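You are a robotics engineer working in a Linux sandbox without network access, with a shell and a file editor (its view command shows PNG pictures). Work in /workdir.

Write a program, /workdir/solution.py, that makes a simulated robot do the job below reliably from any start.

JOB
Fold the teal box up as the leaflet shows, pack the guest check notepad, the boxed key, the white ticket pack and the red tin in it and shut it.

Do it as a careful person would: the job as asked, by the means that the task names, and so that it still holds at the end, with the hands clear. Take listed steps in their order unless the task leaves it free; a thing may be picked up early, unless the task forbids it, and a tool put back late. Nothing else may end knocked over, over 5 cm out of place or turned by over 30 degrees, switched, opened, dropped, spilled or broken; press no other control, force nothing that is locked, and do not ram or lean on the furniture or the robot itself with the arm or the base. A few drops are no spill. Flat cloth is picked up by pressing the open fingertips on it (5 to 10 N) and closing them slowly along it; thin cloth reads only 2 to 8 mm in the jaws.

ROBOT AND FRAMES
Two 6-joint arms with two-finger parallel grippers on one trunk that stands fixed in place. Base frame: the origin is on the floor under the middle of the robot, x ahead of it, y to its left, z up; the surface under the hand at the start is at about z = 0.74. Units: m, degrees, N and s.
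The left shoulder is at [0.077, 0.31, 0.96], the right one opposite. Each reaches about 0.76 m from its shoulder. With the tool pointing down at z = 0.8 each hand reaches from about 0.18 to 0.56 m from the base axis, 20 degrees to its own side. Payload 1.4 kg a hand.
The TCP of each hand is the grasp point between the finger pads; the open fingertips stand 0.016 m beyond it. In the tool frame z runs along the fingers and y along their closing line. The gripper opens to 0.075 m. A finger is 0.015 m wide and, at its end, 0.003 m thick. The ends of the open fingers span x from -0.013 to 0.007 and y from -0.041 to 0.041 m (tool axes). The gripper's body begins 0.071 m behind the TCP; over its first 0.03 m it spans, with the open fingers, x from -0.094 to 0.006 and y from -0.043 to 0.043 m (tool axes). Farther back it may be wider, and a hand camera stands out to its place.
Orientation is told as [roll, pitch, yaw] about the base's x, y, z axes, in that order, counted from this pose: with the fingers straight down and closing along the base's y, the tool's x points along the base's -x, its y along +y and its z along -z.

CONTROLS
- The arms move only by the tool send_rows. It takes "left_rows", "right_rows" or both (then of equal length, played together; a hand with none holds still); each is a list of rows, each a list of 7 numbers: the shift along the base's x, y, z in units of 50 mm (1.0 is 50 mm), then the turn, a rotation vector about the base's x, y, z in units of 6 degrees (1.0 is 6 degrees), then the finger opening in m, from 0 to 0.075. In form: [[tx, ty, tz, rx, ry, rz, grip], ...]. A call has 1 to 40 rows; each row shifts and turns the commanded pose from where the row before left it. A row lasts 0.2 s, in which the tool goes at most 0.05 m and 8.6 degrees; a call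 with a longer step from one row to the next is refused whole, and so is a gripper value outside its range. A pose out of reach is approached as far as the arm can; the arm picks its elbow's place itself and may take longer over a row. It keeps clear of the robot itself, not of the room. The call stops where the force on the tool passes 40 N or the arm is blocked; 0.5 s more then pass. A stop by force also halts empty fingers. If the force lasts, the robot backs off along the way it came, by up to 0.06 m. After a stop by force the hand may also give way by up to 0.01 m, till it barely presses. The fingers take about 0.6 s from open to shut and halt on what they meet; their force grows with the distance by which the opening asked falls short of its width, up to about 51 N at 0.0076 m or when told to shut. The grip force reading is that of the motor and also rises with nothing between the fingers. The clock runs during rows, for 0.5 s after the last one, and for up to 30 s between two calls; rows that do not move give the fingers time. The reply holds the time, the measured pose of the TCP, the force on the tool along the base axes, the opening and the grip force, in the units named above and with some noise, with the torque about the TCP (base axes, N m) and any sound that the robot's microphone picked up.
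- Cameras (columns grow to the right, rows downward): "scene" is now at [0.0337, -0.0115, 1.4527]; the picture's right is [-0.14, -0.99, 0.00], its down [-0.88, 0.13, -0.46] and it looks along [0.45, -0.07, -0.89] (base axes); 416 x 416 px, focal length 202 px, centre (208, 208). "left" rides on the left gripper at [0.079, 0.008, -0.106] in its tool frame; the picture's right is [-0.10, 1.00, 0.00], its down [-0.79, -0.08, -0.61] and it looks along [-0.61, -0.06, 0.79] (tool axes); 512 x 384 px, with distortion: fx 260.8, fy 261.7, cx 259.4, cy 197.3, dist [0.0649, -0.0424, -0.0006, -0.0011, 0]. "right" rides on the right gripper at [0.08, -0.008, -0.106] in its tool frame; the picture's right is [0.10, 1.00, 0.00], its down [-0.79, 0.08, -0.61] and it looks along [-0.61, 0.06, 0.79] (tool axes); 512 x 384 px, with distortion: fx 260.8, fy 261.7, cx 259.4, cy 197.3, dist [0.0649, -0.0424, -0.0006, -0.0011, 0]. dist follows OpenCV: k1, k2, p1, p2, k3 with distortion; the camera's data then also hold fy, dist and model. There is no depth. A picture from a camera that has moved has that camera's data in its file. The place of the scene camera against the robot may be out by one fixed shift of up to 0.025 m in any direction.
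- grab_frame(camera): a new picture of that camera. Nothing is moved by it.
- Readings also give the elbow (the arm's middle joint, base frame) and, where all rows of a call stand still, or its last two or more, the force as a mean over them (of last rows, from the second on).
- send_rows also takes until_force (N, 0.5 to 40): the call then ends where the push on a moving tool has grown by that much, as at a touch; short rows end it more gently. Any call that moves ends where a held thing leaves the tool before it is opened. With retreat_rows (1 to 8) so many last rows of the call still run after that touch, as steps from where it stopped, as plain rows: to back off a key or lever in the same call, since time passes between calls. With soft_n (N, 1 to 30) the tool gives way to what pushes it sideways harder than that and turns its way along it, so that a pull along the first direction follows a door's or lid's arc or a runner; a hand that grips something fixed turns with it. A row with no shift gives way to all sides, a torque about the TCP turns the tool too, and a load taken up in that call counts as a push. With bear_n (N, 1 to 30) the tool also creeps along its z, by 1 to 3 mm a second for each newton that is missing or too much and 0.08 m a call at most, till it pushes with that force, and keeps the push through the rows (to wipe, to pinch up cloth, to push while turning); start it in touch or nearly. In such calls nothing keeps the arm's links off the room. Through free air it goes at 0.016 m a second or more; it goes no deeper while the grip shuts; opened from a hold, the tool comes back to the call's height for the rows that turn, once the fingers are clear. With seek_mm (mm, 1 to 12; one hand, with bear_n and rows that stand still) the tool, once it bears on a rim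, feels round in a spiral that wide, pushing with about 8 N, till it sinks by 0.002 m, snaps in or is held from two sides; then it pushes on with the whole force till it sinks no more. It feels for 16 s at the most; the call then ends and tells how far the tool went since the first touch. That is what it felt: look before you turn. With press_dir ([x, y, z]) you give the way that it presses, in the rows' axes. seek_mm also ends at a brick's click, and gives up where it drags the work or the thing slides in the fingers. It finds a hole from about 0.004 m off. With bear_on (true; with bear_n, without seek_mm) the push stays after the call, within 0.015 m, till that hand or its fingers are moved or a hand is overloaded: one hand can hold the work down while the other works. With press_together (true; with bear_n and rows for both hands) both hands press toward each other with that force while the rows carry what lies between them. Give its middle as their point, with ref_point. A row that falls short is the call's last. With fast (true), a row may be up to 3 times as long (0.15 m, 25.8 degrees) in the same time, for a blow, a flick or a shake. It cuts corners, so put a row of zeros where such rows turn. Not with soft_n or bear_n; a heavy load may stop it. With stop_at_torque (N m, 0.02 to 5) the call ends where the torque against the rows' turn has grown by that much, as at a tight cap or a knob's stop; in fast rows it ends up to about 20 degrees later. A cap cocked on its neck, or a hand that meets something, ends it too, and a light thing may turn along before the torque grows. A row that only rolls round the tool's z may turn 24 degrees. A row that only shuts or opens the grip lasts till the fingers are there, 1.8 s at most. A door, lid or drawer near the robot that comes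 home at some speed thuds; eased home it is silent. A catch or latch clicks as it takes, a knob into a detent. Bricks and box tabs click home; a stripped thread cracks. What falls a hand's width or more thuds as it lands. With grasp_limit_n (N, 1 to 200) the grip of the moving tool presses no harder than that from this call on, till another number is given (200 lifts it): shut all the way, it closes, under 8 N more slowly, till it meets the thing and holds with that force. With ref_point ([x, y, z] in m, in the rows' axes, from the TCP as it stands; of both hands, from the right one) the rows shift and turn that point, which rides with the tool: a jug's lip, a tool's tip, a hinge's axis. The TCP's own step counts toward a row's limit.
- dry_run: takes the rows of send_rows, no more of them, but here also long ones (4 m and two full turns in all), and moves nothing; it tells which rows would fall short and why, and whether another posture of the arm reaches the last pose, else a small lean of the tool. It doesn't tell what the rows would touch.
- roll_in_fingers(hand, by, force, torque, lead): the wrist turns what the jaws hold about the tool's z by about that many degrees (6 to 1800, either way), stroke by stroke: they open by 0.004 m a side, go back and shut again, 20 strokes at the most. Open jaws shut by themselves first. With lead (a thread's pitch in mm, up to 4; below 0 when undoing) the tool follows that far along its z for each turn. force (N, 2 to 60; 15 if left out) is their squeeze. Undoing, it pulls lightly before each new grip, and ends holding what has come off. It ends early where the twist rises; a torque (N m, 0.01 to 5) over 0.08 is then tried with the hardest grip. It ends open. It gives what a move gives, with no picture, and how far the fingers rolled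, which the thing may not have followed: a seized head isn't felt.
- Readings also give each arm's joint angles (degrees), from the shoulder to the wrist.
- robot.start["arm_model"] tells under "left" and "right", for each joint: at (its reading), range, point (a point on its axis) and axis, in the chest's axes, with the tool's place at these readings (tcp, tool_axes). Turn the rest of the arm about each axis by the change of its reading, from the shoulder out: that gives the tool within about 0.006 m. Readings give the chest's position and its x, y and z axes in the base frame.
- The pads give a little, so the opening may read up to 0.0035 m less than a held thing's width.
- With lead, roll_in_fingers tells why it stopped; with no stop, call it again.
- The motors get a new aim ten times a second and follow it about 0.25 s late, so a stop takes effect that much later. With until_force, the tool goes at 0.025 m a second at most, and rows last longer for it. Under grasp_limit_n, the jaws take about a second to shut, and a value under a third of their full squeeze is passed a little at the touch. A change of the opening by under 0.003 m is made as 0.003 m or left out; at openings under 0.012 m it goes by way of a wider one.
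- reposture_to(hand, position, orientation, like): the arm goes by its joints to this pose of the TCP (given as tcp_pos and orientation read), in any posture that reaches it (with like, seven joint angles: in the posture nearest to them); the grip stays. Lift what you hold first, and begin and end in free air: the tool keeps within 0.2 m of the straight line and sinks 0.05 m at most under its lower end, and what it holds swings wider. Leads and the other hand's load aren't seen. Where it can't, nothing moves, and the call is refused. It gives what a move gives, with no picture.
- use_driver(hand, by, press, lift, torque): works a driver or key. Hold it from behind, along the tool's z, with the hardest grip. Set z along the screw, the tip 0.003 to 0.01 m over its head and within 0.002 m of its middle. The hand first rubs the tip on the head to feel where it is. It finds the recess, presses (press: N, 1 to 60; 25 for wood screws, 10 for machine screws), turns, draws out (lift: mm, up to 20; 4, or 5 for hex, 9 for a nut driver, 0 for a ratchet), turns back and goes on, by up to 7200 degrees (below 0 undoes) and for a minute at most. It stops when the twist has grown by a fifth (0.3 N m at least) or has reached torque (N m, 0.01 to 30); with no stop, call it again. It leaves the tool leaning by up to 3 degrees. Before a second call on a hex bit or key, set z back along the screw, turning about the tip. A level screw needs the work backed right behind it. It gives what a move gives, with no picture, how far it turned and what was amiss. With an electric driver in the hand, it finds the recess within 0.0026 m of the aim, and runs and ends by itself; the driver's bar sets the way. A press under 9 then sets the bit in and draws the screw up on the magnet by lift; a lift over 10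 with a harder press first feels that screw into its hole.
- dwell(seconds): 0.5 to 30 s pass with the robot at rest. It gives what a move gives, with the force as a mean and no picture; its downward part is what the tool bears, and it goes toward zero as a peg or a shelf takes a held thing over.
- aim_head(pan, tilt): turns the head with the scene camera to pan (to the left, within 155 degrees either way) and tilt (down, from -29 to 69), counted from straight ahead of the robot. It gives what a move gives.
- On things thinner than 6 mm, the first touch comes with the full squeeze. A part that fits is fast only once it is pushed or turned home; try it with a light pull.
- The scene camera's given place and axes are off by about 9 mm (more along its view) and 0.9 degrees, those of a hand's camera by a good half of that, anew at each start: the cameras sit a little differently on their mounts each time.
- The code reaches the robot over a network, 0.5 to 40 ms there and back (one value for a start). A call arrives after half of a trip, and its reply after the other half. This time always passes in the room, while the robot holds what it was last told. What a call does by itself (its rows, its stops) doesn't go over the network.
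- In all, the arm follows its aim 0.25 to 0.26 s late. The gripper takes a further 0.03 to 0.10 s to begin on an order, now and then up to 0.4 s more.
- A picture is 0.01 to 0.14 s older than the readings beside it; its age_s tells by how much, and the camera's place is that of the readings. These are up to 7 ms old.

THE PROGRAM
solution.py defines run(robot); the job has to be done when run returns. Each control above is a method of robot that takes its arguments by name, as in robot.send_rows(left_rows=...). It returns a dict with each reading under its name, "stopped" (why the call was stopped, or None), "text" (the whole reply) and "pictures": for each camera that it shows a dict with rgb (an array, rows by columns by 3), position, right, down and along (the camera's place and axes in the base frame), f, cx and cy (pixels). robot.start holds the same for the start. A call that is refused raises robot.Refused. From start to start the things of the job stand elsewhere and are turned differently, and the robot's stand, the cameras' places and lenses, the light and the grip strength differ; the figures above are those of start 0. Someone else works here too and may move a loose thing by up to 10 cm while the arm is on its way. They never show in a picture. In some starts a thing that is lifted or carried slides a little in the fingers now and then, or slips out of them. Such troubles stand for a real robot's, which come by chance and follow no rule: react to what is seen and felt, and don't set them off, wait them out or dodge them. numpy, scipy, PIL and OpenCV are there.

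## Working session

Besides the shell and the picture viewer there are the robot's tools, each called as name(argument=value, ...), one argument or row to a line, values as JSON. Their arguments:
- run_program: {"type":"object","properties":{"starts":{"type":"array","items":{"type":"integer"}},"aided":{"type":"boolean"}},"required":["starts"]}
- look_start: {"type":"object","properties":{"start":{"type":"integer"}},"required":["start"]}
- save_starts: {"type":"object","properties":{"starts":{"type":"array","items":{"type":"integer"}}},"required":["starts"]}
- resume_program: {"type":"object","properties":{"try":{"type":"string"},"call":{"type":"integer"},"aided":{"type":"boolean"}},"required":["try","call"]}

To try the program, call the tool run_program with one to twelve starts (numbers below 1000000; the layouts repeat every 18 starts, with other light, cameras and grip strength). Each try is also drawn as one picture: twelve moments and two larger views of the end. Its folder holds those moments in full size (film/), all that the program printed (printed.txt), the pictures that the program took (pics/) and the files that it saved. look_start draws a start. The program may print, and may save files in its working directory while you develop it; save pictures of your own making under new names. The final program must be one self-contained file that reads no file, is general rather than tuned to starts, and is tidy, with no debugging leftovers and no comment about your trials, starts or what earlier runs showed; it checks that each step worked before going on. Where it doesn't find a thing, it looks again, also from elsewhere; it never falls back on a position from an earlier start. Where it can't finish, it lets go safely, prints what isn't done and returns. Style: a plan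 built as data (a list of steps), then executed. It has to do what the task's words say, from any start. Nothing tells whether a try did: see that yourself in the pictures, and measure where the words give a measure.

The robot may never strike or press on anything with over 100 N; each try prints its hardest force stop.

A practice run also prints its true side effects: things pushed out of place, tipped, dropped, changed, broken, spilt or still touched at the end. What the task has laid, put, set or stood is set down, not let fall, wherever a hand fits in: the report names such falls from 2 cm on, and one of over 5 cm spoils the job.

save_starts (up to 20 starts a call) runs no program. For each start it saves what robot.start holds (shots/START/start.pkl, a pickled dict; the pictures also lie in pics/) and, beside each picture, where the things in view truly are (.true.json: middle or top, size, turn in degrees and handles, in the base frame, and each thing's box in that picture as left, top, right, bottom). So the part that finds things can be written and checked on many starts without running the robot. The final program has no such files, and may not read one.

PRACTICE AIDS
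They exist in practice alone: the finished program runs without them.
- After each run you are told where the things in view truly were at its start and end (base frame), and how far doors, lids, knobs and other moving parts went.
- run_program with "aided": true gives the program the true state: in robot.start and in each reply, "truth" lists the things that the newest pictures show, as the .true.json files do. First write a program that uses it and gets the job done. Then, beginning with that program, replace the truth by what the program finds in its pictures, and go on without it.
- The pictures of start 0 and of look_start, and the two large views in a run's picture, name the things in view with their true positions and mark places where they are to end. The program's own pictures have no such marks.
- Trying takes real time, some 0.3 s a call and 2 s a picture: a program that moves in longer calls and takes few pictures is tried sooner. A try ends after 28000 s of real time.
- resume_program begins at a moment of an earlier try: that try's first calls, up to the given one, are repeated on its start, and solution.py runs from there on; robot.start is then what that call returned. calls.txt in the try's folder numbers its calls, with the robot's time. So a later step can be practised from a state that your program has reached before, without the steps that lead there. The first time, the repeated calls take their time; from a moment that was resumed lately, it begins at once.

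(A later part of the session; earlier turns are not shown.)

```bash
cd /workdir/runs/003_start0; ls . pics film; cat calls.txt; grep -v "^left\|^chest\|^head\|^dict" printed.txt | cut -c1-400
```

```text
.:
calls.txt
film
film.png
pics
printed.txt
solution.py

film:
00_0s.png
01_0s.png
02_6s.png
03_6s.png
04_6s.png
05_6s.png
06_10s.png
07_10s.png
08_10s.png
09_10s.png
10_10s.png
11_10s.png

pics:
000_left.json
000_left.png
000_right.json
000_right.png
000_scene.json
000_scene.png
003_right.json
003_right.png
005_right.json
005_right.png
008_right.json
008_right.png
010_right.json
010_right.png
012_scene.json
012_scene.png
1 1.2 s send_rows
2 2.7 s send_rows
3 2.7 s grab_frame
4 3.9 s send_rows
5 3.9 s grab_frame
6 5.5 s send_rows
7 5.5 s grab_frame
8 6.7 s send_rows
9 6.7 s grab_frame
10 9.7 s send_rows
11 9.7 s grab_frame
[{'name': 'teal box', 'centre': [0.442, -0.293, 0.741], 'size': [0.202, 0.149, 0.002], 'yaw': -3.0, 'tilt': 0, 'foot_top_z': [0.74, 0.742]}, {'name': 'guest check notepad', 'centre': [0.525, 0.176, 0.748], 'size': [0.054, 0.108, 0.016], 'yaw': 109.0, 'tilt': 0, 'foot_top_z': [0.74, 0.756]}, {'name': 'teal box inside', 'top': [0.442, -0.292, 0.742], 'size': [0.176, 0.116], 'yaw': -3.0}, {'name': 'b
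clock: 1.2
right_tcp_pos: [0.3709, -0.1707, 1.0119]
right_orientation: [0.2, -0.1, 0.0]
right_contact_force: [0.1, 0.2, 0.5]
right_wrist_torque: [0.01, -0.02, 0.01]
right_finger_gap: 0.075
right_grip_force: 0.1
right_joint angles: [20.0, 24.6, 0.0, 67.2, 88.0, 89.9, 20.0]
right_elbow: [0.1819, -0.2559, 1.1999]
right hand out of reach, approached as far as the arm can: row 3 (row 3: joint 4 at its end (1 is at the shoulder); short by 0.011 m and 0.0 degrees)
right joints allow a turn about the tool's z of: [100.0, -140.0]
clock: 2.7
right_tcp_pos: [0.5003, -0.1692, 0.9914]
right_orientation: [0.3, -24.9, -0.1]
right_contact_force: [-4.7, -2.8, -2.2]
right_wrist_torque: [0.0, -0.03, 0.01]
right_finger_gap: 0.075
right_grip_force: 0.0
right_joint angles: [17.6, 29.7, 0.0, 65.1, 61.2, 97.1, 16.1]
right_elbow: [0.2039, -0.2542, 1.1892]
right joints allow a turn about the tool's z of: [100.0, -140.0]
taken
clock: 3.9
right_tcp_pos: [0.541, -0.0824, 0.972]
right_orientation: [0.1, -34.8, 0.3]
right_contact_force: [3.9, 2.0, 1.0]
right_wrist_torque: [0.04, 0.08, 0.05]
right_finger_gap: 0.075
right_grip_force: 0.0
right_joint angles: [27.2, 38.8, 0.0, 58.0, 51.4, 104.9, 22.6]
right_elbow: [0.2249, -0.215, 1.1658]
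right joints allow a turn about the tool's z of: [90.0, -140.0]
clock: 5.5
right_tcp_pos: [0.543, -0.2619, 0.9685]
right_orientation: [0.0, -34.6, -0.1]
right_contact_force: [-2.1, 0.9, 0.0]
right_wrist_torque: [-0.01, 0.03, -0.07]
right_finger_gap: 0.075
right_grip_force: 0.0
right_joint angles: [5.1, 25.2, 0.0, 80.2, 40.1, 93.0, 4.3]
right_elbow: [0.1918, -0.2879, 1.1991]
right joints allow a turn about the tool's z of: [110.0, -120.0]
clock: 6.7
right_tcp_pos: [0.4724, -0.1709, 0.9489]
right_orientation: [0.1, -44.9, 0.1]
right_contact_force: [4.1, 1.2, 0.2]
right_wrist_torque: [0.02, 0.04, 0.04]
right_finger_gap: 0.075
right_grip_force: 0.0
right_joint angles: [21.5, 8.2, 0.0, 111.5, 17.4, 104.8, 15.5]
right_elbow: [0.114, -0.279, 1.2211]
right joints allow a turn about the tool's z of: [100.0, -140.0]
clock: 9.7
right_tcp_pos: [0.223, -0.5492, 1.0111]
right_orientation: [0.2, -0.4, 0.1]
right_contact_force: [-1.9, 3.6, -1.6]
right_wrist_torque: [-0.02, -0.03, 0.0]
right_finger_gap: 0.075
right_grip_force: 0.0
right_joint angles: [-50.5, 11.7, 0.0, 84.4, 83.7, 89.6, -50.5]
right_elbow: [0.1069, -0.3571, 1.2179]
right joints allow a turn about the tool's z of: [180.0, -60.0]
```

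View /workdir/runs/003_start0/film.png

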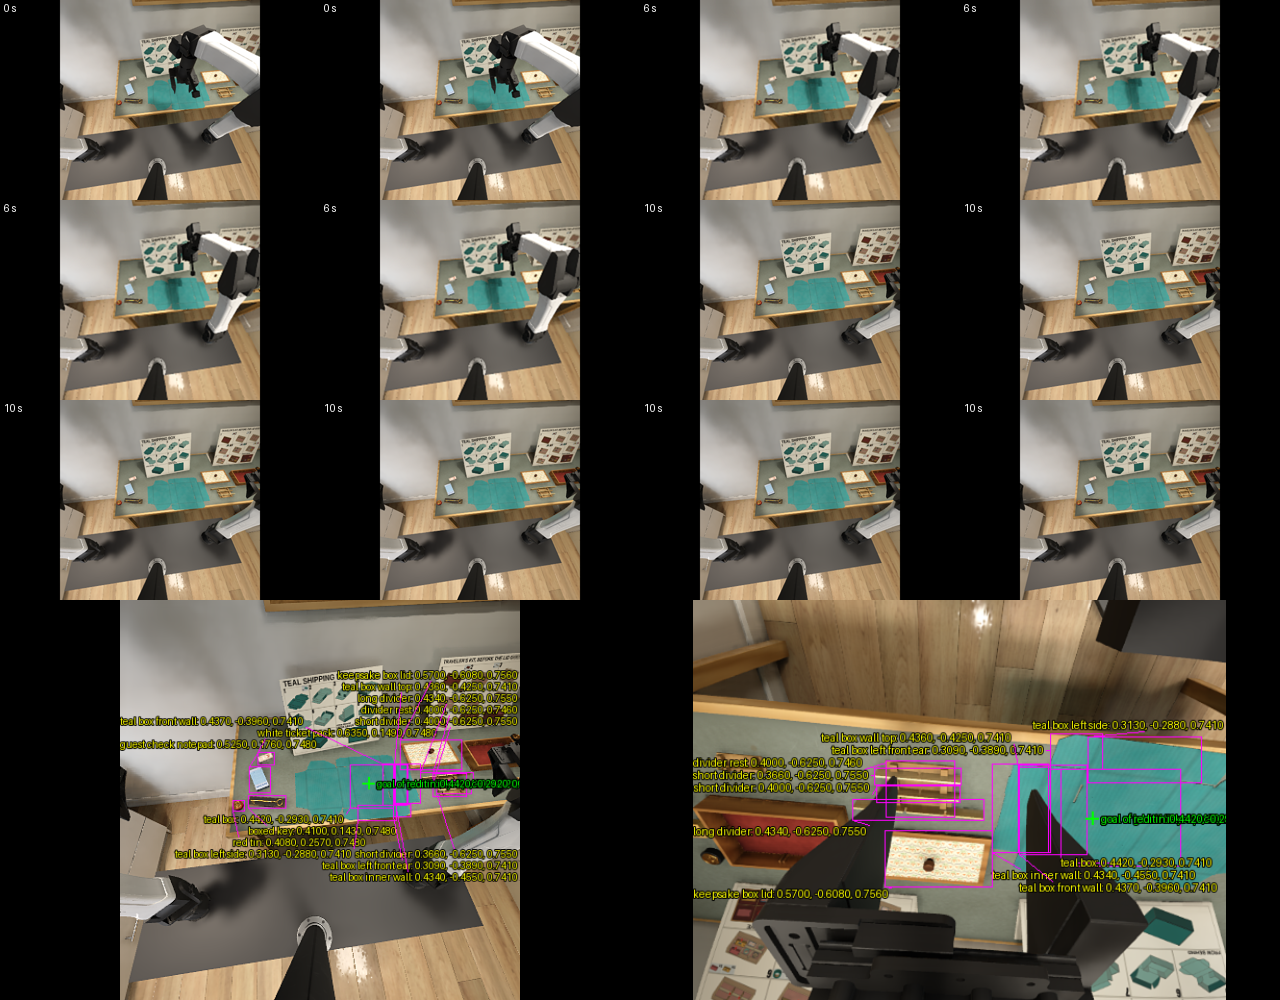

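```bash
cd /workdir; python3 -c "
import cv2,numpy as np
ims=[cv2.resize(cv2.rotate(cv2.imread(f'runs/003_start0/pics/{n}_right.png'),cv2.ROTATE_180),None,fx=1.5,fy=1.5,interpolation=cv2.INTER_CUBIC) for n in ['003','005','008','010']]
cv2.imwrite('tmp/a.png',np.vstack([np.hstack(ims[:2]),np.hstack(ims[2:])]))"
```

```text
(no output)
```

View /workdir/tmp/a.png

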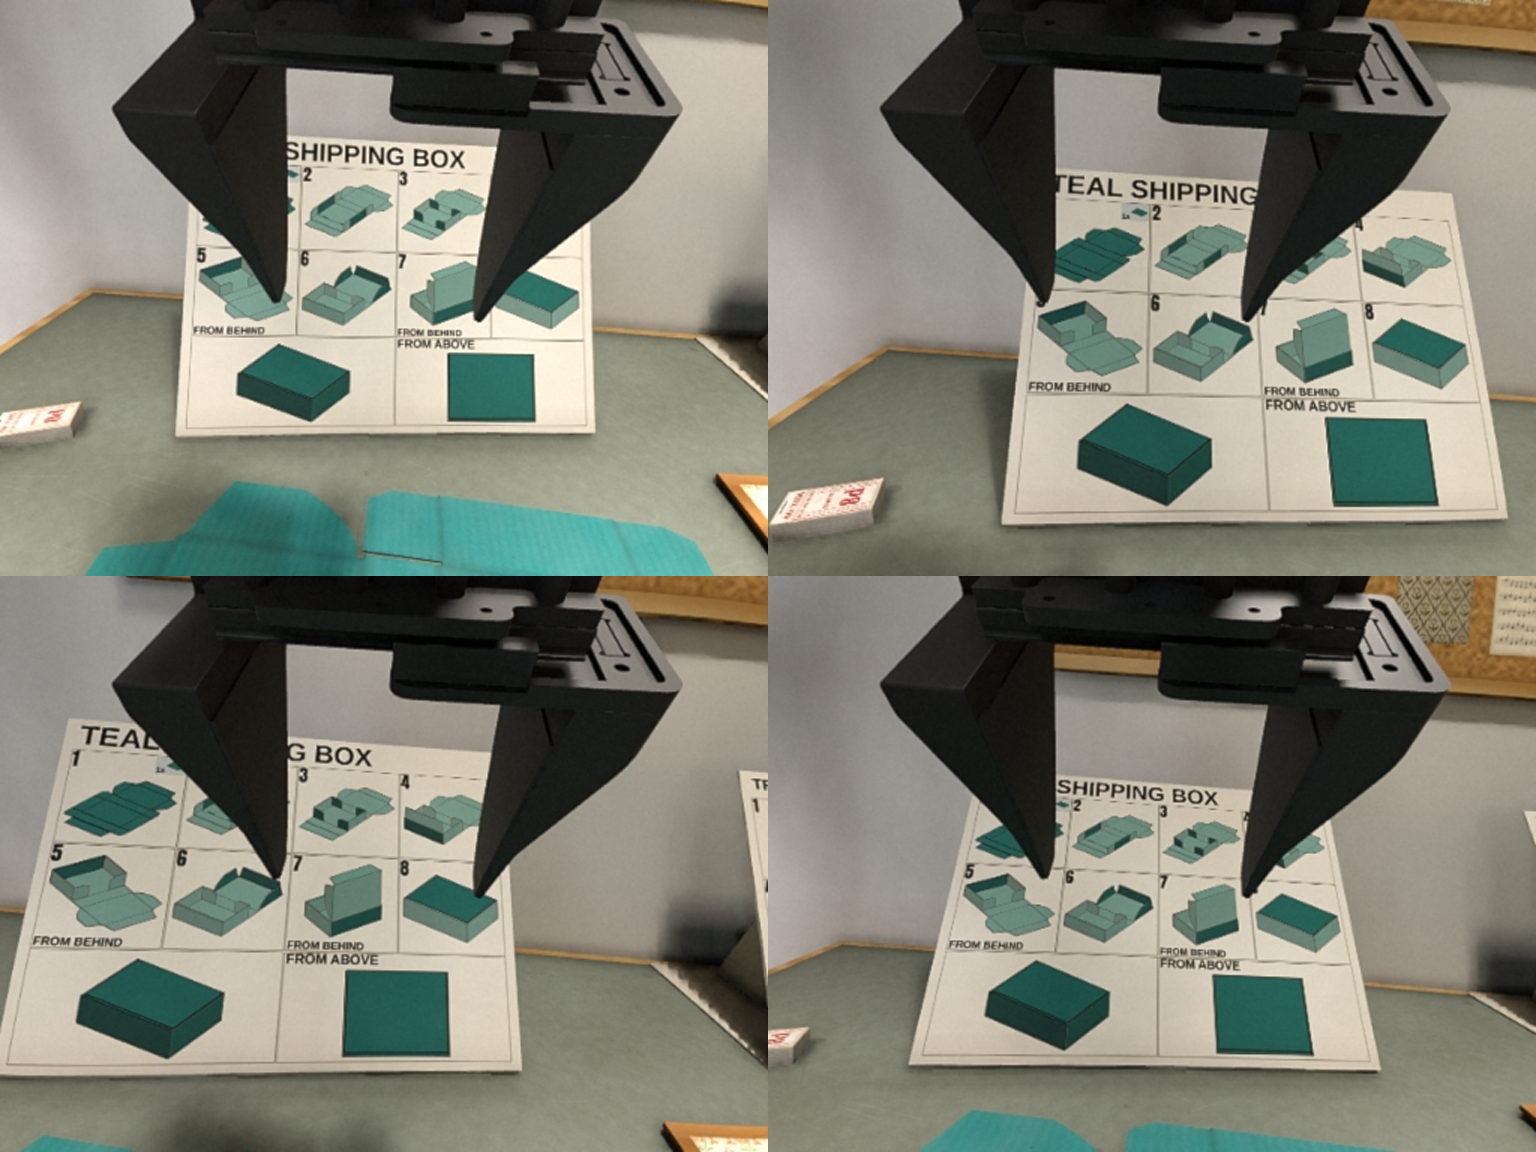

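```bash
cd /workdir; mkdir -p src; cat > tmp/kin0.py <<'E'
import pickle,numpy as np
from scipy.spatial.transform import Rotation as Rot
np.set_printoptions(precision=4,suppress=True,linewidth=200)
for i in [0,1,2,3,5,9]:
    d=pickle.load(open(f'shots/{i}/start.pkl','rb'))
    print(i,d['chest position'],d['chest axes'])
    for h in ['left','right']:
        m=d['arm_model'][h]
        idx=[0,1,3,4,5,6]
        q=np.radians(m['at'])[idx];P=np.array(m['point'])[idx];A=np.array(m['axis'])[idx]
        zero=np.radians([0,0,90,90,90,0])
        T=np.eye(4);Ps=[];As=[]
        for j in range(6):
            Ps.append(T[:3,:3]@P[j]+T[:3,3]);As.append(T[:3,:3]@A[j])
            R=Rot.from_rotvec(A[j]/np.linalg.norm(A[j])*(zero[j]-q[j])).as_matrix()
            M=np.eye(4);M[:3,:3]=R;M[:3,3]=P[j]-R@P[j];T=T@M
        print(h,np.array(Ps).ravel(),T[:3,:3]@m['tcp']+T[:3,3])
        if i==0: print(np.array(As).ravel(), (T[:3,:3]@np.array(m['tool_axes']).T).ravel())
    print({c:(p['f'],p['cx'],p['cy'],p.get('fy'),p.get('dist')) for c,p in d['pictures'].items()})
    for h in ['left','right']:
        p=d['pictures'][h];R=Rot.from_euler('xyz',d[h+'_orientation'],degrees=True).as_matrix()@np.diag([-1.,1,-1])
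        print(R.T@(p['position']-d[h+'_tcp_pos']),R.T@p['right'],R.T@p['along'])
E
python3 tmp/kin0.py; MUJOCO_GL=osmesa python3 -c "
import mujoco
m=mujoco.MjModel.from_xml_string('<mujoco><worldbody><geom size=\"1\"/></worldbody></mujoco>');r=mujoco.Renderer(m);print('ok')" 2>&1 | tail -1
```

```text
0 [-0.0001, 0.0, 0.9599] [[1.0, 0.0, 0.0], [0.0, 1.0, 0.0], [0.0, 0.0, 1.0]]
left [ 0.06    0.3    -0.0409  0.08    0.2999  0.      0.08    0.3     0.264   0.325   0.3     0.324   0.3645  0.3     0.25    0.325   0.3     0.2147] [0.2811 0.3    0.0837]
[ 0.      0.     -1.     -0.0001  1.      0.     -0.0001  1.     -0.     -0.0001  1.     -0.      1.0001  0.0001  0.0001 -0.0001 -0.      1.    ] [-1.      0.      0.0001 -0.      1.      0.     -0.0001 -0.0001 -1.    ]
right [ 0.06   -0.3    -0.0409  0.08   -0.3     0.      0.08   -0.2999  0.264   0.325  -0.3     0.324   0.3645 -0.3     0.25    0.325  -0.3     0.2147] [ 0.281  -0.3     0.0837]
[ 0.      0.      1.     -0.      1.      0.     -0.      1.      0.     -0.      1.      0.     -1.     -0.      0.0001 -0.0001  0.     -1.    ] [-1.     -0.0001 -0.0001 -0.0002  1.      0.      0.0001  0.     -1.    ]
{'scene': (201.6, 208.0, 208.0, None, None), 'right': (260.8, 259.4, 197.3, 261.7, array([ 0.0649, -0.0424, -0.0006, -0.0011,  0.    ])), 'left': (260.8, 259.4, 197.3, 261.7, array([ 0.0649, -0.0424, -0.0006, -0.0011,  0.    ]))}
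[ 0.0796  0.0081 -0.107 ] [-0.0988  0.9951  0.0014] [-0.6072 -0.0614  0.7921]
[ 0.0791 -0.0087 -0.1056] [0.0958 0.9954 0.0011] [-0.6085  0.0577  0.7915]
1 [-0.0001, 0.0, 0.9599] [[1.0, 0.0, 0.0], [0.0, 1.0, 0.0], [0.0, 0.0, 1.0]]
left [ 0.06    0.3    -0.0409  0.0801  0.3     0.      0.08    0.2999  0.264   0.325   0.3     0.3239  0.3645  0.3     0.25    0.325   0.3     0.2146] [0.2811 0.3001 0.0837]
right [ 0.06   -0.3    -0.0409  0.08   -0.3    -0.      0.08   -0.3     0.264   0.3251 -0.2999  0.324   0.3645 -0.3     0.25    0.325  -0.3     0.2147] [ 0.281  -0.3     0.0837]
{'scene': (190.9, 208.0, 208.0, None, None), 'right': (260.8, 259.4, 197.3, 261.7, array([ 0.0649, -0.0424, -0.0006, -0.0011,  0.    ])), 'left': (260.8, 259.4, 197.3, 261.7, array([ 0.0649, -0.0424, -0.0006, -0.0011,  0.    ]))}
[ 0.0796  0.0076 -0.1069] [-0.0978  0.9951 -0.0004] [-0.6111 -0.0597  0.7893]
[ 0.0803 -0.0071 -0.1058] [ 0.0973  0.9953 -0.0009] [-0.6108  0.0604  0.7895]
2 [-0.0, -0.0, 0.9601] [[1.0, 0.0, 0.0], [0.0, 1.0, 0.0], [0.0, 0.0, 1.0]]
left [ 0.06    0.3    -0.0409  0.08    0.3    -0.      0.08    0.3     0.264   0.325   0.3     0.324   0.3645  0.3     0.25    0.325   0.3     0.2147] [0.281  0.3    0.0837]
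right [ 0.06   -0.3    -0.0409  0.08   -0.3     0.      0.0799 -0.3     0.264   0.325  -0.2999  0.324   0.3645 -0.3     0.25    0.325  -0.3     0.2147] [ 0.281  -0.3     0.0837]
{'scene': (186.6, 208.0, 208.0, None, None), 'right': (260.8, 259.4, 197.3, 261.7, array([ 0.0649, -0.0424, -0.0006, -0.0011,  0.    ])), 'left': (260.8, 259.4, 197.3, 261.7, array([ 0.0649, -0.0424, -0.0006, -0.0011,  0.    ]))}
[ 0.0792  0.0076 -0.1068] [-0.097   0.9953 -0.0004] [-0.6077 -0.0588  0.7919]
[ 0.0806 -0.0073 -0.1058] [ 0.0973  0.9952 -0.0003] [-0.6073  0.0596  0.7923]
3 [0.0001, -0.0001, 0.9598] [[1.0, 0.0, 0.0], [0.0, 1.0, 0.0], [0.0, 0.0, 1.0]]
left [ 0.06    0.3    -0.0409  0.08    0.3     0.      0.0801  0.3     0.264   0.3251  0.3     0.3239  0.3645  0.3     0.25    0.325   0.3     0.2146] [0.281  0.3    0.0837]
right [ 0.06   -0.3    -0.0409  0.08   -0.3     0.      0.08   -0.3     0.264   0.325  -0.3     0.324   0.3645 -0.3     0.25    0.325  -0.3     0.2147] [ 0.281  -0.3     0.0837]
{'scene': (172.8, 208.0, 208.0, None, None), 'right': (260.8, 259.4, 197.3, 261.7, array([ 0.0649, -0.0424, -0.0006, -0.0011,  0.    ])), 'left': (260.8, 259.4, 197.3, 261.7, array([ 0.0649, -0.0424, -0.0006, -0.0011,  0.    ]))}
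[ 0.0797  0.0078 -0.1066] [-0.0963  0.9953 -0.0028] [-0.6111 -0.0569  0.7895]
[ 0.0786 -0.009  -0.1056] [ 0.0974  0.9952 -0.0018] [-0.6102  0.0611  0.7898]
5 [-0.0, 0.0001, 0.96] [[1.0, 0.0, 0.0], [0.0, 1.0, 0.0], [0.0, 0.0, 1.0]]
left [ 0.06    0.3    -0.0409  0.08    0.3     0.      0.0801  0.3     0.264   0.325   0.3     0.324   0.3645  0.3     0.25    0.325   0.3     0.2147] [0.281  0.3    0.0837]
right [ 0.06   -0.3    -0.0409  0.08   -0.2999  0.      0.08   -0.2999  0.264   0.3249 -0.3     0.324   0.3645 -0.3     0.25    0.3249 -0.3     0.2147] [ 0.2809 -0.3     0.0837]
{'scene': (209.1, 208.0, 208.0, None, None), 'right': (260.8, 259.4, 197.3, 261.7, array([ 0.0649, -0.0424, -0.0006, -0.0011,  0.    ])), 'left': (260.8, 259.4, 197.3, 261.7, array([ 0.0649, -0.0424, -0.0006, -0.0011,  0.    ]))}
[ 0.0799  0.0082 -0.1071] [-0.0971  0.9953  0.0001] [-0.6098 -0.0595  0.7903]
[ 0.0785 -0.0074 -0.1057] [ 0.0979  0.9952 -0.0007] [-0.6091  0.0604  0.7909]
9 [-0.0001, -0.0001, 0.9602] [[1.0, 0.0, 0.0], [0.0, 1.0, 0.0], [0.0, 0.0, 1.0]]
left [ 0.06    0.3    -0.0409  0.08    0.3     0.      0.08    0.2999  0.264   0.325   0.2999  0.324   0.3645  0.3     0.25    0.325   0.3     0.2147] [0.281  0.3    0.0837]
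right [ 0.06   -0.3    -0.0409  0.08   -0.3    -0.      0.08   -0.3     0.264   0.325  -0.3     0.3241  0.3645 -0.3     0.25    0.3249 -0.3     0.2148] [ 0.281  -0.3     0.0838]
{'scene': (166.1, 208.0, 208.0, None, None), 'right': (260.8, 259.4, 197.3, 261.7, array([ 0.0649, -0.0424, -0.0006, -0.0011,  0.    ])), 'left': (260.8, 259.4, 197.3, 261.7, array([ 0.0649, -0.0424, -0.0006, -0.0011,  0.    ]))}
[ 0.0795  0.0075 -0.1069] [-0.097   0.9952 -0.0002] [-0.6099 -0.0594  0.7903]
[ 0.0807 -0.0085 -0.1055] [ 0.0976  0.9952 -0.0008] [-0.6088  0.0603  0.7911]
AttributeError: 'NoneType' object has no attribute 'glGetError'
```

```bash
cd /workdir; cat > src/kin.py <<'E'
import numpy as np
import cv2
from scipy.spatial.transform import Rotation as Rot

HANDS = ('left', 'right')
SIDE = {'left': 1.0, 'right': -1.0}
DOWN = np.diag([-1.0, 1.0, -1.0])
EX, EY, EZ = np.eye(3)


def unit(v):
    v = np.asarray(v, float)
    return v / np.linalg.norm(v)


def rot(axis, deg):
    return Rot.from_rotvec(unit(axis) * np.radians(deg)).as_matrix()


def frame(R=None, p=(0, 0, 0)):
    T = np.eye(4)
    if R is not None:
        T[:3, :3] = R
    T[:3, 3] = p
    return T


def inv(T):
    return frame(T[:3, :3].T, -T[:3, :3].T @ T[:3, 3])


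def apply(T, pts):
    return np.asarray(pts, float) @ T[:3, :3].T + T[:3, 3]


def about(axis, point, deg):
    R = rot(axis, deg)
    return frame(R, np.asarray(point) - R @ point)


def shifted(T, d):
    return frame(T[:3, :3], T[:3, 3] + d)


def turn_between(A, B):
    return np.degrees(Rot.from_matrix(B[:3, :3] @ A[:3, :3].T).as_rotvec())


def blend(A, B, s):
    R = Rot.from_rotvec(np.radians(turn_between(A, B)) * s).as_matrix() @ A[:3, :3]
    return frame(R, A[:3, 3] + s * (B[:3, 3] - A[:3, 3]))


def axes(z, x):
    """Tool axes with the fingers along z and the camera side toward x."""
    z = unit(z)
    x = unit(np.asarray(x, float) - z * np.dot(x, z))
    return np.column_stack([x, np.cross(z, x), z])


# Arm geometry with the joints, counted from the elbow-square posture, at zero.
UPPER, FORE, WRIST, TCP_FROM_WRIST = 0.264, np.array([0.245, 0.06]), 0.074, np.array([0.044, 0, 0.1663])
Q_ZERO = np.array([0, 0, 90, 90, 90, 0.0])
Q_RANGE = np.array([[-148, 173], [-88, 118], [2, 175], [-88, 88], [2, 178], [-118, 118.0]])


def joint_lines(hand):
    s = SIDE[hand]
    points = np.array([[.06, .3 * s, .92], [.08, .3 * s, .96], [.08, .3 * s, 1.224],
                       [.325, .3 * s, 1.284], [.325, .3 * s, 1.21], [.325, .3 * s, 1.21]])
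    return points, np.array([-s * EZ, EY, EY, EY, s * EX, s * EZ])


def link_frames(hand, q):
    T, out = np.eye(4), []
    for p, a, d in zip(*joint_lines(hand), np.asarray(q) - Q_ZERO):
        T = T @ about(a, p, d)
        out.append(T)
    return out


def forward(hand, q):
    return link_frames(hand, q)[-1] @ frame(DOWN, [.281, .3 * SIDE[hand], 1.0437])


def inverse(hand, T):
    """Joint angles for a tool pose and their least distance from a limit, in degrees."""
    s = SIDE[hand]
    w = T[:3, 3] - T[:3, :3] @ TCP_FROM_WRIST - [.06, .3 * s, .96]
    pan = np.arctan2(w[1], w[0])
    M = rot(EZ, -np.degrees(pan)) @ T[:3, :3] @ DOWN
    pitch, roll, spin = np.arctan2(M[0, 2], M[2, 2]), -np.arcsin(np.clip(M[1, 2], -1, 1)), np.arctan2(M[1, 0], M[1, 1])
    r = np.hypot(w[0], w[1]) - 0.02 + WRIST * np.sin(pitch)
    z = w[2] + WRIST * np.cos(pitch)
    d, fore = np.hypot(r, z), np.hypot(*FORE)
    over = max(d - (UPPER + fore), 0)
    c1 = np.clip((UPPER ** 2 + d * d - fore ** 2) / (2 * UPPER * d), -1, 1)
    c2 = np.clip((d * d - UPPER ** 2 - fore ** 2) / (2 * UPPER * fore), -1, 1)
    a2 = np.arctan2(r, z) - np.arccos(c1)
    a3 = np.arccos(c2) - np.arctan2(*FORE)
    q = np.degrees([-s * pan, a2, a3, pitch - a2 - a3, s * roll, s * spin]) + Q_ZERO
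    margin = min((q - Q_RANGE[:, 0]).min(), (Q_RANGE[:, 1] - q).min(), np.degrees(np.arccos(c2)) - 10)
    return q, margin - 1000 * over
E
cat > src/dev.py <<'E'


import pickle, time
LOG = []


class Rig:
    def __init__(self, robot):
        self.robot = robot
        self.last = robot.start
        self.cmd = {h: self.pose(h) for h in HANDS}
        self.grip = {h: float(np.clip(self.last[h + '_finger_gap'], 0, .075)) for h in HANDS}
        self.note('start')

    def note(self, tag, **kw):
        r = {k: v for k, v in self.last.items()}
        r.update(kw, tag=tag, cmd={h: self.cmd[h].copy() for h in HANDS})
        LOG.append(r)

    def joints(self, h):
        return np.array(self.last[h + '_joint angles'])[[0, 1, 3, 4, 5, 6]]

    def pose(self, h):
        R = Rot.from_euler('xyz', self.last[h + '_orientation'], degrees=True).as_matrix() @ DOWN
        return frame(R, self.last[h + '_tcp_pos'])

    def move(self, step=0.04, turn=7.0, grip=None, rest=0, tag='move', **kw):
        paths = {h: kw.pop(h) for h in HANDS if h in kw}
        paths = {h: [self.cmd[h]] + (list(p) if isinstance(p, list) else [p]) for h, p in paths.items()}
        self.grip.update(grip or {})
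        for h in (grip or {}):
            paths.setdefault(h, [self.cmd[h]] * 2)
        n = max(len(p) for p in paths.values())
        paths = {h: p + [p[-1]] * (n - len(p)) for h, p in paths.items()}
        rows = {h: [] for h in paths}
        for i in range(n - 1):
            m = max(max(np.linalg.norm(p[i + 1][:3, 3] - p[i][:3, 3]) / step,
                        np.linalg.norm(turn_between(p[i], p[i + 1])) / turn) for p in paths.values())
            m = max(int(np.ceil(m - 1e-6)), 1)
            for h, p in paths.items():
                rows[h] += [[*((p[i + 1][:3, 3] - p[i][:3, 3]) / m / .05), *(turn_between(p[i], p[i + 1]) / m / 6), self.grip[h]]] * m
                q, mg = inverse(h, p[i + 1])
                if mg < 0:
                    print('UNREACHABLE', tag, h, i, q.round(), round(mg, 1))
        for h in rows:
            rows[h] += [[0, 0, 0, 0, 0, 0, self.grip[h]]] * rest
        total = len(next(iter(rows.values())))
        for k in range(0, total, 40):
            self.last = self.robot.send_rows(**{h + '_rows': [[float(x) for x in r] for r in v[k:k + 40]] for h, v in rows.items()}, **kw)
            odd = [l for l in self.last['text'].split('\n') if not l.startswith(('left_', 'right_', 'chest', 'head', 'clock', 'left joints', 'right joints'))]
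            if odd:
                print(tag, odd)
            if self.last['stopped'] or 'out of reach' in self.last['text']:
                for h in paths:
                    self.cmd[h] = self.pose(h)
                break
        else:
            for h, p in paths.items():
                self.cmd[h] = p[-1]
        self.note(tag)
        return self.last

    def shot(self, cam, tag='shot'):
        r = self.robot.grab_frame(camera=cam)
        self.last = {**self.last, **r}
        self.note(tag, cam=cam)
        return r['pictures'][cam]


def run(robot):
    rig = Rig(robot)
    try:
        main(rig)
    finally:
        pickle.dump(LOG, open('log.pkl', 'wb'))


def truth(rig):
    T = {}
    for r in LOG:
        for t in r.get('truth') or []:
            T[t['name']] = t
    return T


def true_box(rig):
    b = truth(rig)['teal box']
    return frame(rot(EZ, b['yaw']), [*b['centre'][:2], 0.74])
E
cat > src/e1.py <<'E'


def main(rig):
    B = true_box(rig)
    rng = np.random.default_rng(1)
    home = {h: frame(rot(EZ, 30 * SIDE[h]) @ DOWN, [.28, .48 * SIDE[h], .98]) for h in HANDS}
    rig.move(left=home['left'], right=home['right'])
    rig.shot('scene')
    for h in ('right', 'left'):
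        n = 0
        while n < 16:
            tgt = apply(B, [rng.uniform(-.1, .1), rng.uniform(-.1, .25), 0])
            d = unit(tgt[:2] - [.06, .3 * SIDE[h]])
            az = np.degrees(np.arctan2(d[1], d[0]))
            R = rot(EZ, az) @ rot(EY, -rng.uniform(-5, 45)) @ rot(EX, rng.uniform(-30, 30)) @ rot(EZ, rng.uniform(-90, 90)) @ DOWN
            look = R @ unit([-.3, 0, .95])
            T = frame(R, tgt - look * rng.uniform(.17, .36) - R @ [.08, 0, -.106])
            ok = all(inverse(h, blend(rig.cmd[h], T, s))[1] > 3 for s in np.linspace(.1, 1, 10))
            if not ok or T[2, 3] < .8 or T[0, 3] > .55 or T[0, 3] < .25:
                continue
            n += 1
            rig.move(**{h: T}, grip={h: [.075, .075, .04, 0][n % 4]}, rest=1)
            rig.shot(h)
            e = rig.pose(h)
            print(h, ((e[:3, 3] - T[:3, 3]) * 1000).round(1), turn_between(T, e).round(1), (rig.joints(h) - inverse(h, T)[0]).round(1), rig.last[h + '_contact_force'])
        mid = frame(rot(EY, -20) @ DOWN, [.35, rig.cmd[h][1, 3], .95])
        rig.move(**{h: [mid, home[h]]})
E
cat > build.sh <<'E'
#!/bin/bash
cd /workdir/src; cat "$@" > ../solution.py; python3 -m py_compile ../solution.py
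E
chmod +x build.sh; ./build.sh kin.py dev.py e1.py
python3 - <<'E'
import sys;sys.path.insert(0,'/workdir/src')
from kin import *
import pickle
for i in range(4):
    d=pickle.load(open(f'/workdir/shots/{i}/start.pkl','rb'))
    for h in HANDS:
        q=np.array(d['arm_model'][h]['at'])[[0,1,3,4,5,6]]
        T=forward(h,q);print(T[:3,3].round(4),d[h+'_tcp_pos'],(inverse(h,T)[0]-q).round(3))
q=np.array([20,30,70,30,60,50.]);print(inverse('left',forward('left',q)),inverse('right',forward('right',q)))
E
```

```text
[0.2684 0.4524 1.0179] [0.2685, 0.4524, 1.0178] [-0.  0. -0.  0.  0. -0.]
[ 0.2853 -0.173   1.0268] [0.2853, -0.173, 1.027] [-0.  0.  0. -0.  0. -0.]
[0.3248 0.0797 0.9507] [0.325, 0.0797, 0.9507] [-0.  0.  0. -0.  0. -0.]
[ 0.2862 -0.1723  1.0072] [0.2862, -0.1724, 1.0071] [-0.  0. -0.  0.  0. -0.]
[0.3097 0.123  0.9849] [0.3097, 0.123, 0.985] [-0.  0. -0.  0.  0. -0.]
[ 0.2792 -0.1827  1.0127] [0.279, -0.1827, 1.0127] [-0.  0.  0. -0.  0. -0.]
[0.3185 0.5379 0.9514] [0.3185, 0.5379, 0.9516] [ 0.  0. -0.  0.  0.  0.]
[ 0.3133 -0.1097  0.9507] [0.3132, -0.1097, 0.9508] [-0.  0. -0.  0.  0.  0.]
(array([20., 30., 70., 30., 60., 50.]), np.float64(46.239214888208785)) (array([20., 30., 70., 30., 60., 50.]), np.float64(46.239214888208785))
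```

run_program(
  starts=[15],
  aided=true,
)

```text
start 15: the program ran to its end; ended at 93 s after 68 calls; force stops 0; side effects: none; picture: runs/004_start15/film.png
truly, at the start (base frame, m): teal box middle [0.387, -0.188, 0.741], turned -18.0 degrees; guest check notepad middle [0.439, 0.121, 0.75], turned -90.0 degrees; teal box inside top [0.387, -0.186, 0.742], turned -18.0 degrees; boxed key middle [0.315, 0.125, 0.748], turned 63.0 degrees; white ticket pack middle [0.612, 0.144, 0.748], turned 91.0 degrees; red tin middle [0.598, 0.233, 0.748], turned 119.0 degrees; teal box left back ear middle [0.297, -0.051, 0.741], turned to 0.0 degrees (shut 90.0, open 0.0); teal box left side middle [0.265, -0.147, 0.741], turned to 0.0 degrees (shut 90.0, open 0.0); teal box back wall middle [0.419, -0.09, 0.741], turned to -0.0 degrees (shut 90.0, open 0.0); teal box left lid wing middle [0.338, 0.044, 0.741], turned to 0.0 degrees (shut 90.0, open 0.0); teal box lid middle [0.449, 0.003, 0.741], turned to -0.0 degrees (shut 90.0, open 0.0); teal box left front ear middle [0.233, -0.244, 0.741], turned to 0.0 degrees (shut 90.0, open 0.0); teal box front wall middle [0.355, -0.285, 0.741], turned to -0.0 degrees (shut 90.0, open 0.0); teal box wall top middle [0.346, -0.313, 0.741], turned to -0.0 degrees (shut 90.0, open 0.0); teal box right back ear middle [0.54, -0.131, 0.741], turned to 0.0 degrees (shut 90.0, open 0.0); teal box right side middle [0.509, -0.228, 0.741], turned to -0.0 degrees (shut 90.0, open 0.0)
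truly, at the end (base frame, m): teal box middle [0.387, -0.188, 0.741], turned -18.0 degrees; guest check notepad middle [0.439, 0.121, 0.75], turned -90.0 degrees; teal box inside top [0.387, -0.186, 0.742], turned -18.0 degrees; white ticket pack middle [0.612, 0.144, 0.748], turned 91.0 degrees; red tin middle [0.598, 0.233, 0.748], turned 119.0 degrees; teal box front wall middle [0.355, -0.285, 0.741], turned to -0.0 degrees (shut 90.0, open 0.0); teal box wall top middle [0.346, -0.313, 0.741], turned to -0.0 degrees (shut 90.0, open 0.0); teal box left front ear middle [0.233, -0.244, 0.741], turned to 0.0 degrees (shut 90.0, open 0.0); teal box left side middle [0.265, -0.147, 0.741], turned to 0.0 degrees (shut 90.0, open 0.0); teal box inner wall middle [0.336, -0.341, 0.741], turned to -0.0 degrees (shut 90.0, open 0.0); teal box back wall middle [0.419, -0.09, 0.741], turned to -0.0 degrees (shut 90.0, open 0.0); teal box right front ear middle [0.477, -0.324, 0.741], turned to -0.0 degrees (shut 90.0, open 0.0); teal box right side middle [0.509, -0.228, 0.741], turned to -0.0 degrees (shut 90.0, open 0.0); teal box left back ear middle [0.297, -0.051, 0.741], turned to 0.0 degrees (shut 90.0, open 0.0); short divider middle [0.316, -0.625, 0.755], turned -90.0 degrees; short divider middle [0.35, -0.625, 0.755], turned -90.0 degrees
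truly, parts that move: teal box left back ear turns from 90 (shut) to 0 (open) degrees: 0 at the start, 0 to 0 on the way, 0 at the end; teal box left side turns from 90 (shut) to 0 (open) degrees: 0 at the start, 0 to 0 on the way, 0 at the end; teal box back wall turns from 90 (shut) to 0 (open) degrees: -0 at the start, -0 to -0 on the way, -0 at the end; teal box left lid wing turns from 90 (shut) to 0 (open) degrees: 0 at the start, 0 to 0 on the way, 0 at the end; teal box lid turns from 90 (shut) to 0 (open) degrees: -0 at the start, -0 to -0 on the way, -0 at the end; teal box left front ear turns from 90 (shut) to 0 (open) degrees: 0 at the start, 0 to 0 on the way, 0 at the end; teal box front wall turns from 90 (shut) to 0 (open) degrees: -0 at the start, -0 to -0 on the way, -0 at the end; teal box wall top turns from 90 (shut) to 0 (open) degrees: -0 at the start, -0 to -0 on the way, -0 at the end
  -0.2 -0.3] [-0.4 -0.1 -0.1] [ 0.3  0.7 -0.2 -0.6  0.5  0.2] [0.8, 1.4, -0.9]
right [0.3 0.3 0.5] [-0.  -0.2 -0. ] [ 0.  -0.2  0.1 -0.2  0.1  0.1] [-2.6, 0.4, 0.7]
right [ 0.7  1.5 -0.2] [ 0.7  0.1 -0.1] [-0.2 -0.1 -0.2 -0.2 -0.5  0. ] [-0.3, 0.2, 0.1]
right [-3.   2.1  0. ] [-0.1  0.1  0. ] [ 0.4  0.  -0.   0.3  0.1  0.4] [-0.6, -0.8, 0.6]
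right [ 1.6  2.3 -0.3] [0.  0.1 0.4] [ 0.3  0.5 -0.4 -0.1 -0.  -0.1] [0.5, 0.6, -0.5]
right [ 0.5 -0.1 -0.5] [-0.1 -0.1  0.4] [ 0.  -0.1  0.2 -0.4  0.1 -0.4] [-1.9, 0.3, 0.3]
right [-0.   0.8 -0.5] [-0.   0.2  0. ] [ 0.1  0.2 -0.2  0.2 -0.1  0.1] [-0.9, 0.4, 0.4]
right [-0.1  1.8  1.1] [ 0.1 -0.1  0.4] [ 0.1 -0.1 -0.  -0.1 -0.2 -0.3] [0.1, -0.2, 0.7]
right [1.  2.2 0.3] [ 0.1 -0.3  0.4] [ 0.2  0.  -0.1 -0.4  0.  -0.3] [-1.5, 0.3, -0.6]
right [1.3 1.8 0. ] [0.  0.5 0.1] [ 0.1  0.7 -0.9  0.6 -0.1  0.1] [1.2, 0.3, -0.7]
left [-2.3 -2.7  1.9] [0.1 0.2 0.1] [ 0.5 -0.2 -0.2  0.5  0.2  0.5] [-0.3, 1.5, -0.1]
left [ 0.1 -0.5  1.7] [-0.4 -0.4 -0.5] [ 0.  -0.5  0.6 -0.8 -0.2 -0.5] [0.0, 0.3, 0.7]
left [-0.  -1.8  2.8] [-0.4 -0.3 -0.2] [ 0.1 -0.3  0.1 -0.2  0.  -0.1] [3.6, -4.5, 0.5]
left [ 2.3  0.7 -1.1] [ 0.  -0.3  0.3] [-0.1  0.1  0.2 -0.5  0.3  0.1] [3.3, -3.6, 0.1]
left [ 0.5 -1.4 -0.9] [ 0.   0.1 -0.4] [ 0.2  0.5 -0.3  0.1 -0.1 -0.3] [1.4, -1.3, -0.3]
left [-3.3 -0.7  0.8] [-0.2 -0.1 -0.2] [ 0.4 -0.5  0.9 -0.7  0.   0. ] [2.1, -1.2, 0.1]
left [ 0.7  0.8 -3.8] [0.2 0.2 0.2] [-0.1  0.3  0.4 -0.5  0.1  0.1] [0.1, 0.4, 0.2]
left [ 0.3 -1.8  2.9] [ 0.1 -0.2  0.1] [ 0.2 -0.1 -0.4  0.3  0.3  0.2] [-2.6, 0.9, 0.7]
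left [ 1.  -1.8 -1.8] [-0.3 -0.  -0.1] [-0.   0.3  0.1 -0.7 -0.2 -0.2] [1.0, -1.2, 0.7]
left [-2.1 -0.5  0.6] [-0.  -0.2 -0.4] [ 0.2 -0.5  0.8 -0.5 -0.  -0.3] [-2.6, 1.1, 0.4]
left [-2.1  1.2  1.6] [-0.2 -0.2  0. ] [ 0.2 -1.2  2.  -1.1  0.1  0.1] [-0.7, 1.9, -0.2]
left [-1.5 -1.   0.7] [-0.2  0.4  0.2] [ 0.   0.1 -0.3  0.4 -0.4  0.3] [0.2, 0.8, 0.0]
left [-0.8 -1.4  0.6] [-0.2  0.3 -0.6] [ 0.1 -0.3  0.1 -0.  -0.5 -0.5] [-0.6, -1.0, -0.9]
left [ 1.   0.8 -1.1] [ 0.   0.  -0.1] [-0.2  0.1  0.2 -0.2 -0.1 -0.4] [1.6, -3.8, -0.5]
left [-2.4  1.7  1.5] [-0.2 -0.3 -0.1] [-0.  -1.1  1.6 -0.8 -0.1 -0.2] [2.0, -0.1, 0.3]
left [-3.7  0.7  2. ] [-0.2  0.1 -0.1] [ 0.2 -1.1  1.8 -1.  -0.1  0.3] [-4.0, 5.8, 0.5]
UNREACHABLE move left 0 [ 62.  67.  14.  89. 108.  61.] -100.5
move ["left hand out of reach, approached as far as the arm can: row 14 (row 14: the arm can't take that pose from this posture; short by 0.008 m and 7.0 degrees)"]
```

```bash
cd /workdir; ls -la runs/004_start15 | head -20; cat > tmp/mont.py <<'E'
import sys,cv2,numpy as np,glob
# usage: mont.py out cols scale files...
out,cols,sc=sys.argv[1],int(sys.argv[2]),float(sys.argv[3])
ims=[]
for f in sys.argv[4:]:
    im=cv2.imread(f); s=sc*512/max(im.shape[:2]); im=cv2.resize(im,None,fx=s,fy=s,interpolation=cv2.INTER_AREA if s<1 else cv2.INTER_CUBIC)
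    cv2.putText(im,f.split('/')[-1][:-4],(3,14),0,.5,(0,255,255),1);ims.append(im)
H=max(i.shape[0] for i in ims);W=max(i.shape[1] for i in ims)
ims=[cv2.copyMakeBorder(i,0,H-i.shape[0],0,W-i.shape[1],0) for i in ims]
while len(ims)%cols: ims.append(ims[0]*0)
cv2.imwrite(out,np.vstack([np.hstack(ims[i:i+cols]) for i in range(0,len(ims),cols)]))
E
python3 tmp/mont.py tmp/a.png 4 0.7 $(ls runs/004_start15/pics/*right.png | tail -16)
```

```text
total 22164
drwxr-xr-x 4 agent agent     4096 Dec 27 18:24 .
drwxr-xr-x 5 agent agent     4096 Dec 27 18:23 ..
-rw-r--r-- 1 agent agent     1378 Jan  1  1970 calls.txt
drwxr-xr-x 2 agent agent     4096 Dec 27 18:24 film
-rw-r--r-- 1 agent agent  1241321 Jan  1  1970 film.png
-rw-r--r-- 1 agent agent 21416665 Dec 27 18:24 log.pkl
drwxr-xr-x 2 agent agent     4096 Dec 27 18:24 pics
-rw-r--r-- 1 agent agent     3045 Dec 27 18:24 printed.txt
-rw-r--r-- 1 agent agent     7877 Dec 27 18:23 solution.py
```

View /workdir/tmp/a.png

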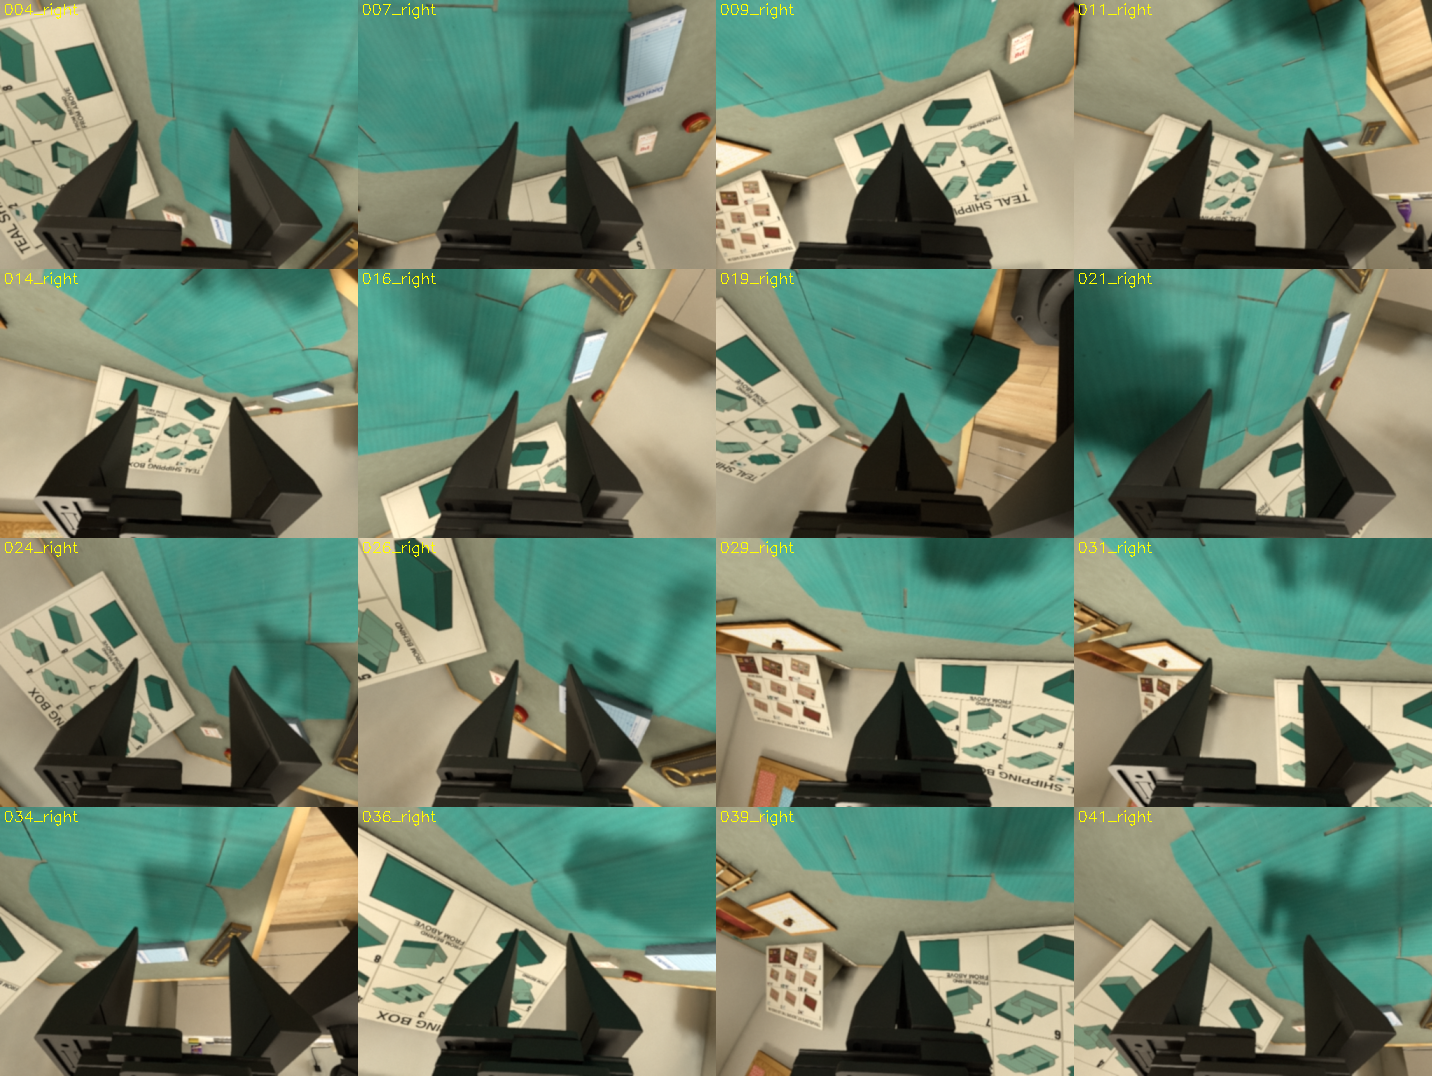

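```bash
cd /workdir; cat > src/cam.py <<'E'


class View:
    """A picture with its lens and the place of its camera."""

    def __init__(self, pic):
        self.rgb = np.ascontiguousarray(pic['rgb'])
        self.f = np.array([pic['f'], pic.get('fy') or pic['f']], float)
        self.c = np.array([pic['cx'], pic['cy']], float)
        self.dist = np.zeros(5) if pic.get('dist') is None else np.array(pic['dist'], float)
        R = np.column_stack([pic['right'], pic['down'], pic['along']])
        self.T = frame(Rot.from_matrix(R).as_matrix(), pic['position'])

    def pixels(self, P):
        """Pixels of points given in the camera's own axes."""
        z = np.maximum(P[..., 2], 1e-3)
        x, y = np.clip(P[..., 0] / z, -1.6, 1.6), np.clip(P[..., 1] / z, -1.6, 1.6)
        k1, k2, p1, p2, k3 = self.dist
        r2 = np.minimum(x * x + y * y, 2.0)
        g = 1 + r2 * (k1 + r2 * (k2 + r2 * k3))
        u = np.stack([x * g + 2 * p1 * x * y + p2 * (r2 + 2 * x * x), y * g + p1 * (r2 + 2 * y * y) + 2 * p2 * x * y], -1)
        return np.where(P[..., 2:] > 1e-3, u * self.f + self.c - 0.5, -1e4)

    def project(self, pts, T=None):
        return self.pixels(apply(inv(self.T if T is None else T), pts))

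    def rays(self, uv):
        K = np.array([[self.f[0], 0, self.c[0] - .5], [0, self.f[1], self.c[1] - .5], [0, 0, 1]])
        xy = cv2.undistortPoints(np.asarray(uv, float).reshape(-1, 1, 2), K, self.dist).reshape(-1, 2)
        return np.column_stack([xy, np.ones(len(xy))])

    def on_plane(self, uv, z, T=None):
        T = self.T if T is None else T
        d = self.rays(uv) @ T[:3, :3].T
        return T[:3, 3] + d * ((z - T[2, 3]) / d[:, 2:])

    def flatten(self, plane, xs, ys, T=None):
        """The picture as it lies on a plane: rows along xs, columns along ys."""
        X, Y = np.meshgrid(xs, ys, indexing='ij')
        uv = self.project(apply(plane, np.stack([X, Y, 0 * X], -1)), T).astype(np.float32)
        return cv2.remap(self.rgb, uv[..., 0], uv[..., 1], cv2.INTER_LINEAR)
E
cat > tmp/lib.py <<'E'
import sys,pickle,glob,os
def load(*files):
    src=''.join(open('/workdir/src/'+f).read() for f in files)
    g={}; open('/tmp/_cat.py','w').write(src); exec(compile(src,'/tmp/_cat.py','exec'),g); return {k:v for k,v in g.items() if not k.startswith('__')}
def log(run):
    return pickle.load(open(glob.glob(f'/workdir/runs/{run}*/log.pkl')[0],'rb'))
E
cat > tmp/o1.py <<'E'
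from lib import *
globals().update(load('kin.py','cam.py'))
L=log('004')
B=frame(rot(EZ,-18),[.387,-.188,.742])
ims=[]
for r in L:
    if r['tag']=='shot':
        v=View(r['pictures'][r['cam']])
        im=v.flatten(B,np.arange(-.2,.2,.002),np.arange(-.25,.38,.002))
        cv2.rectangle(im,(int((.25-.0745)/.002),int((.2-.101)/.002)),(int((.25+.0745)/.002),int((.2+.101)/.002)),(255,0,0),1)
        ims.append(im)
ims=ims[:25]
cv2.imwrite('/workdir/tmp/a.png',np.vstack([np.hstack(ims[i:i+5]) for i in range(0,25,5)])[...,::-1])
E
cd tmp; python3 o1.py
```

```text
(no output)
```

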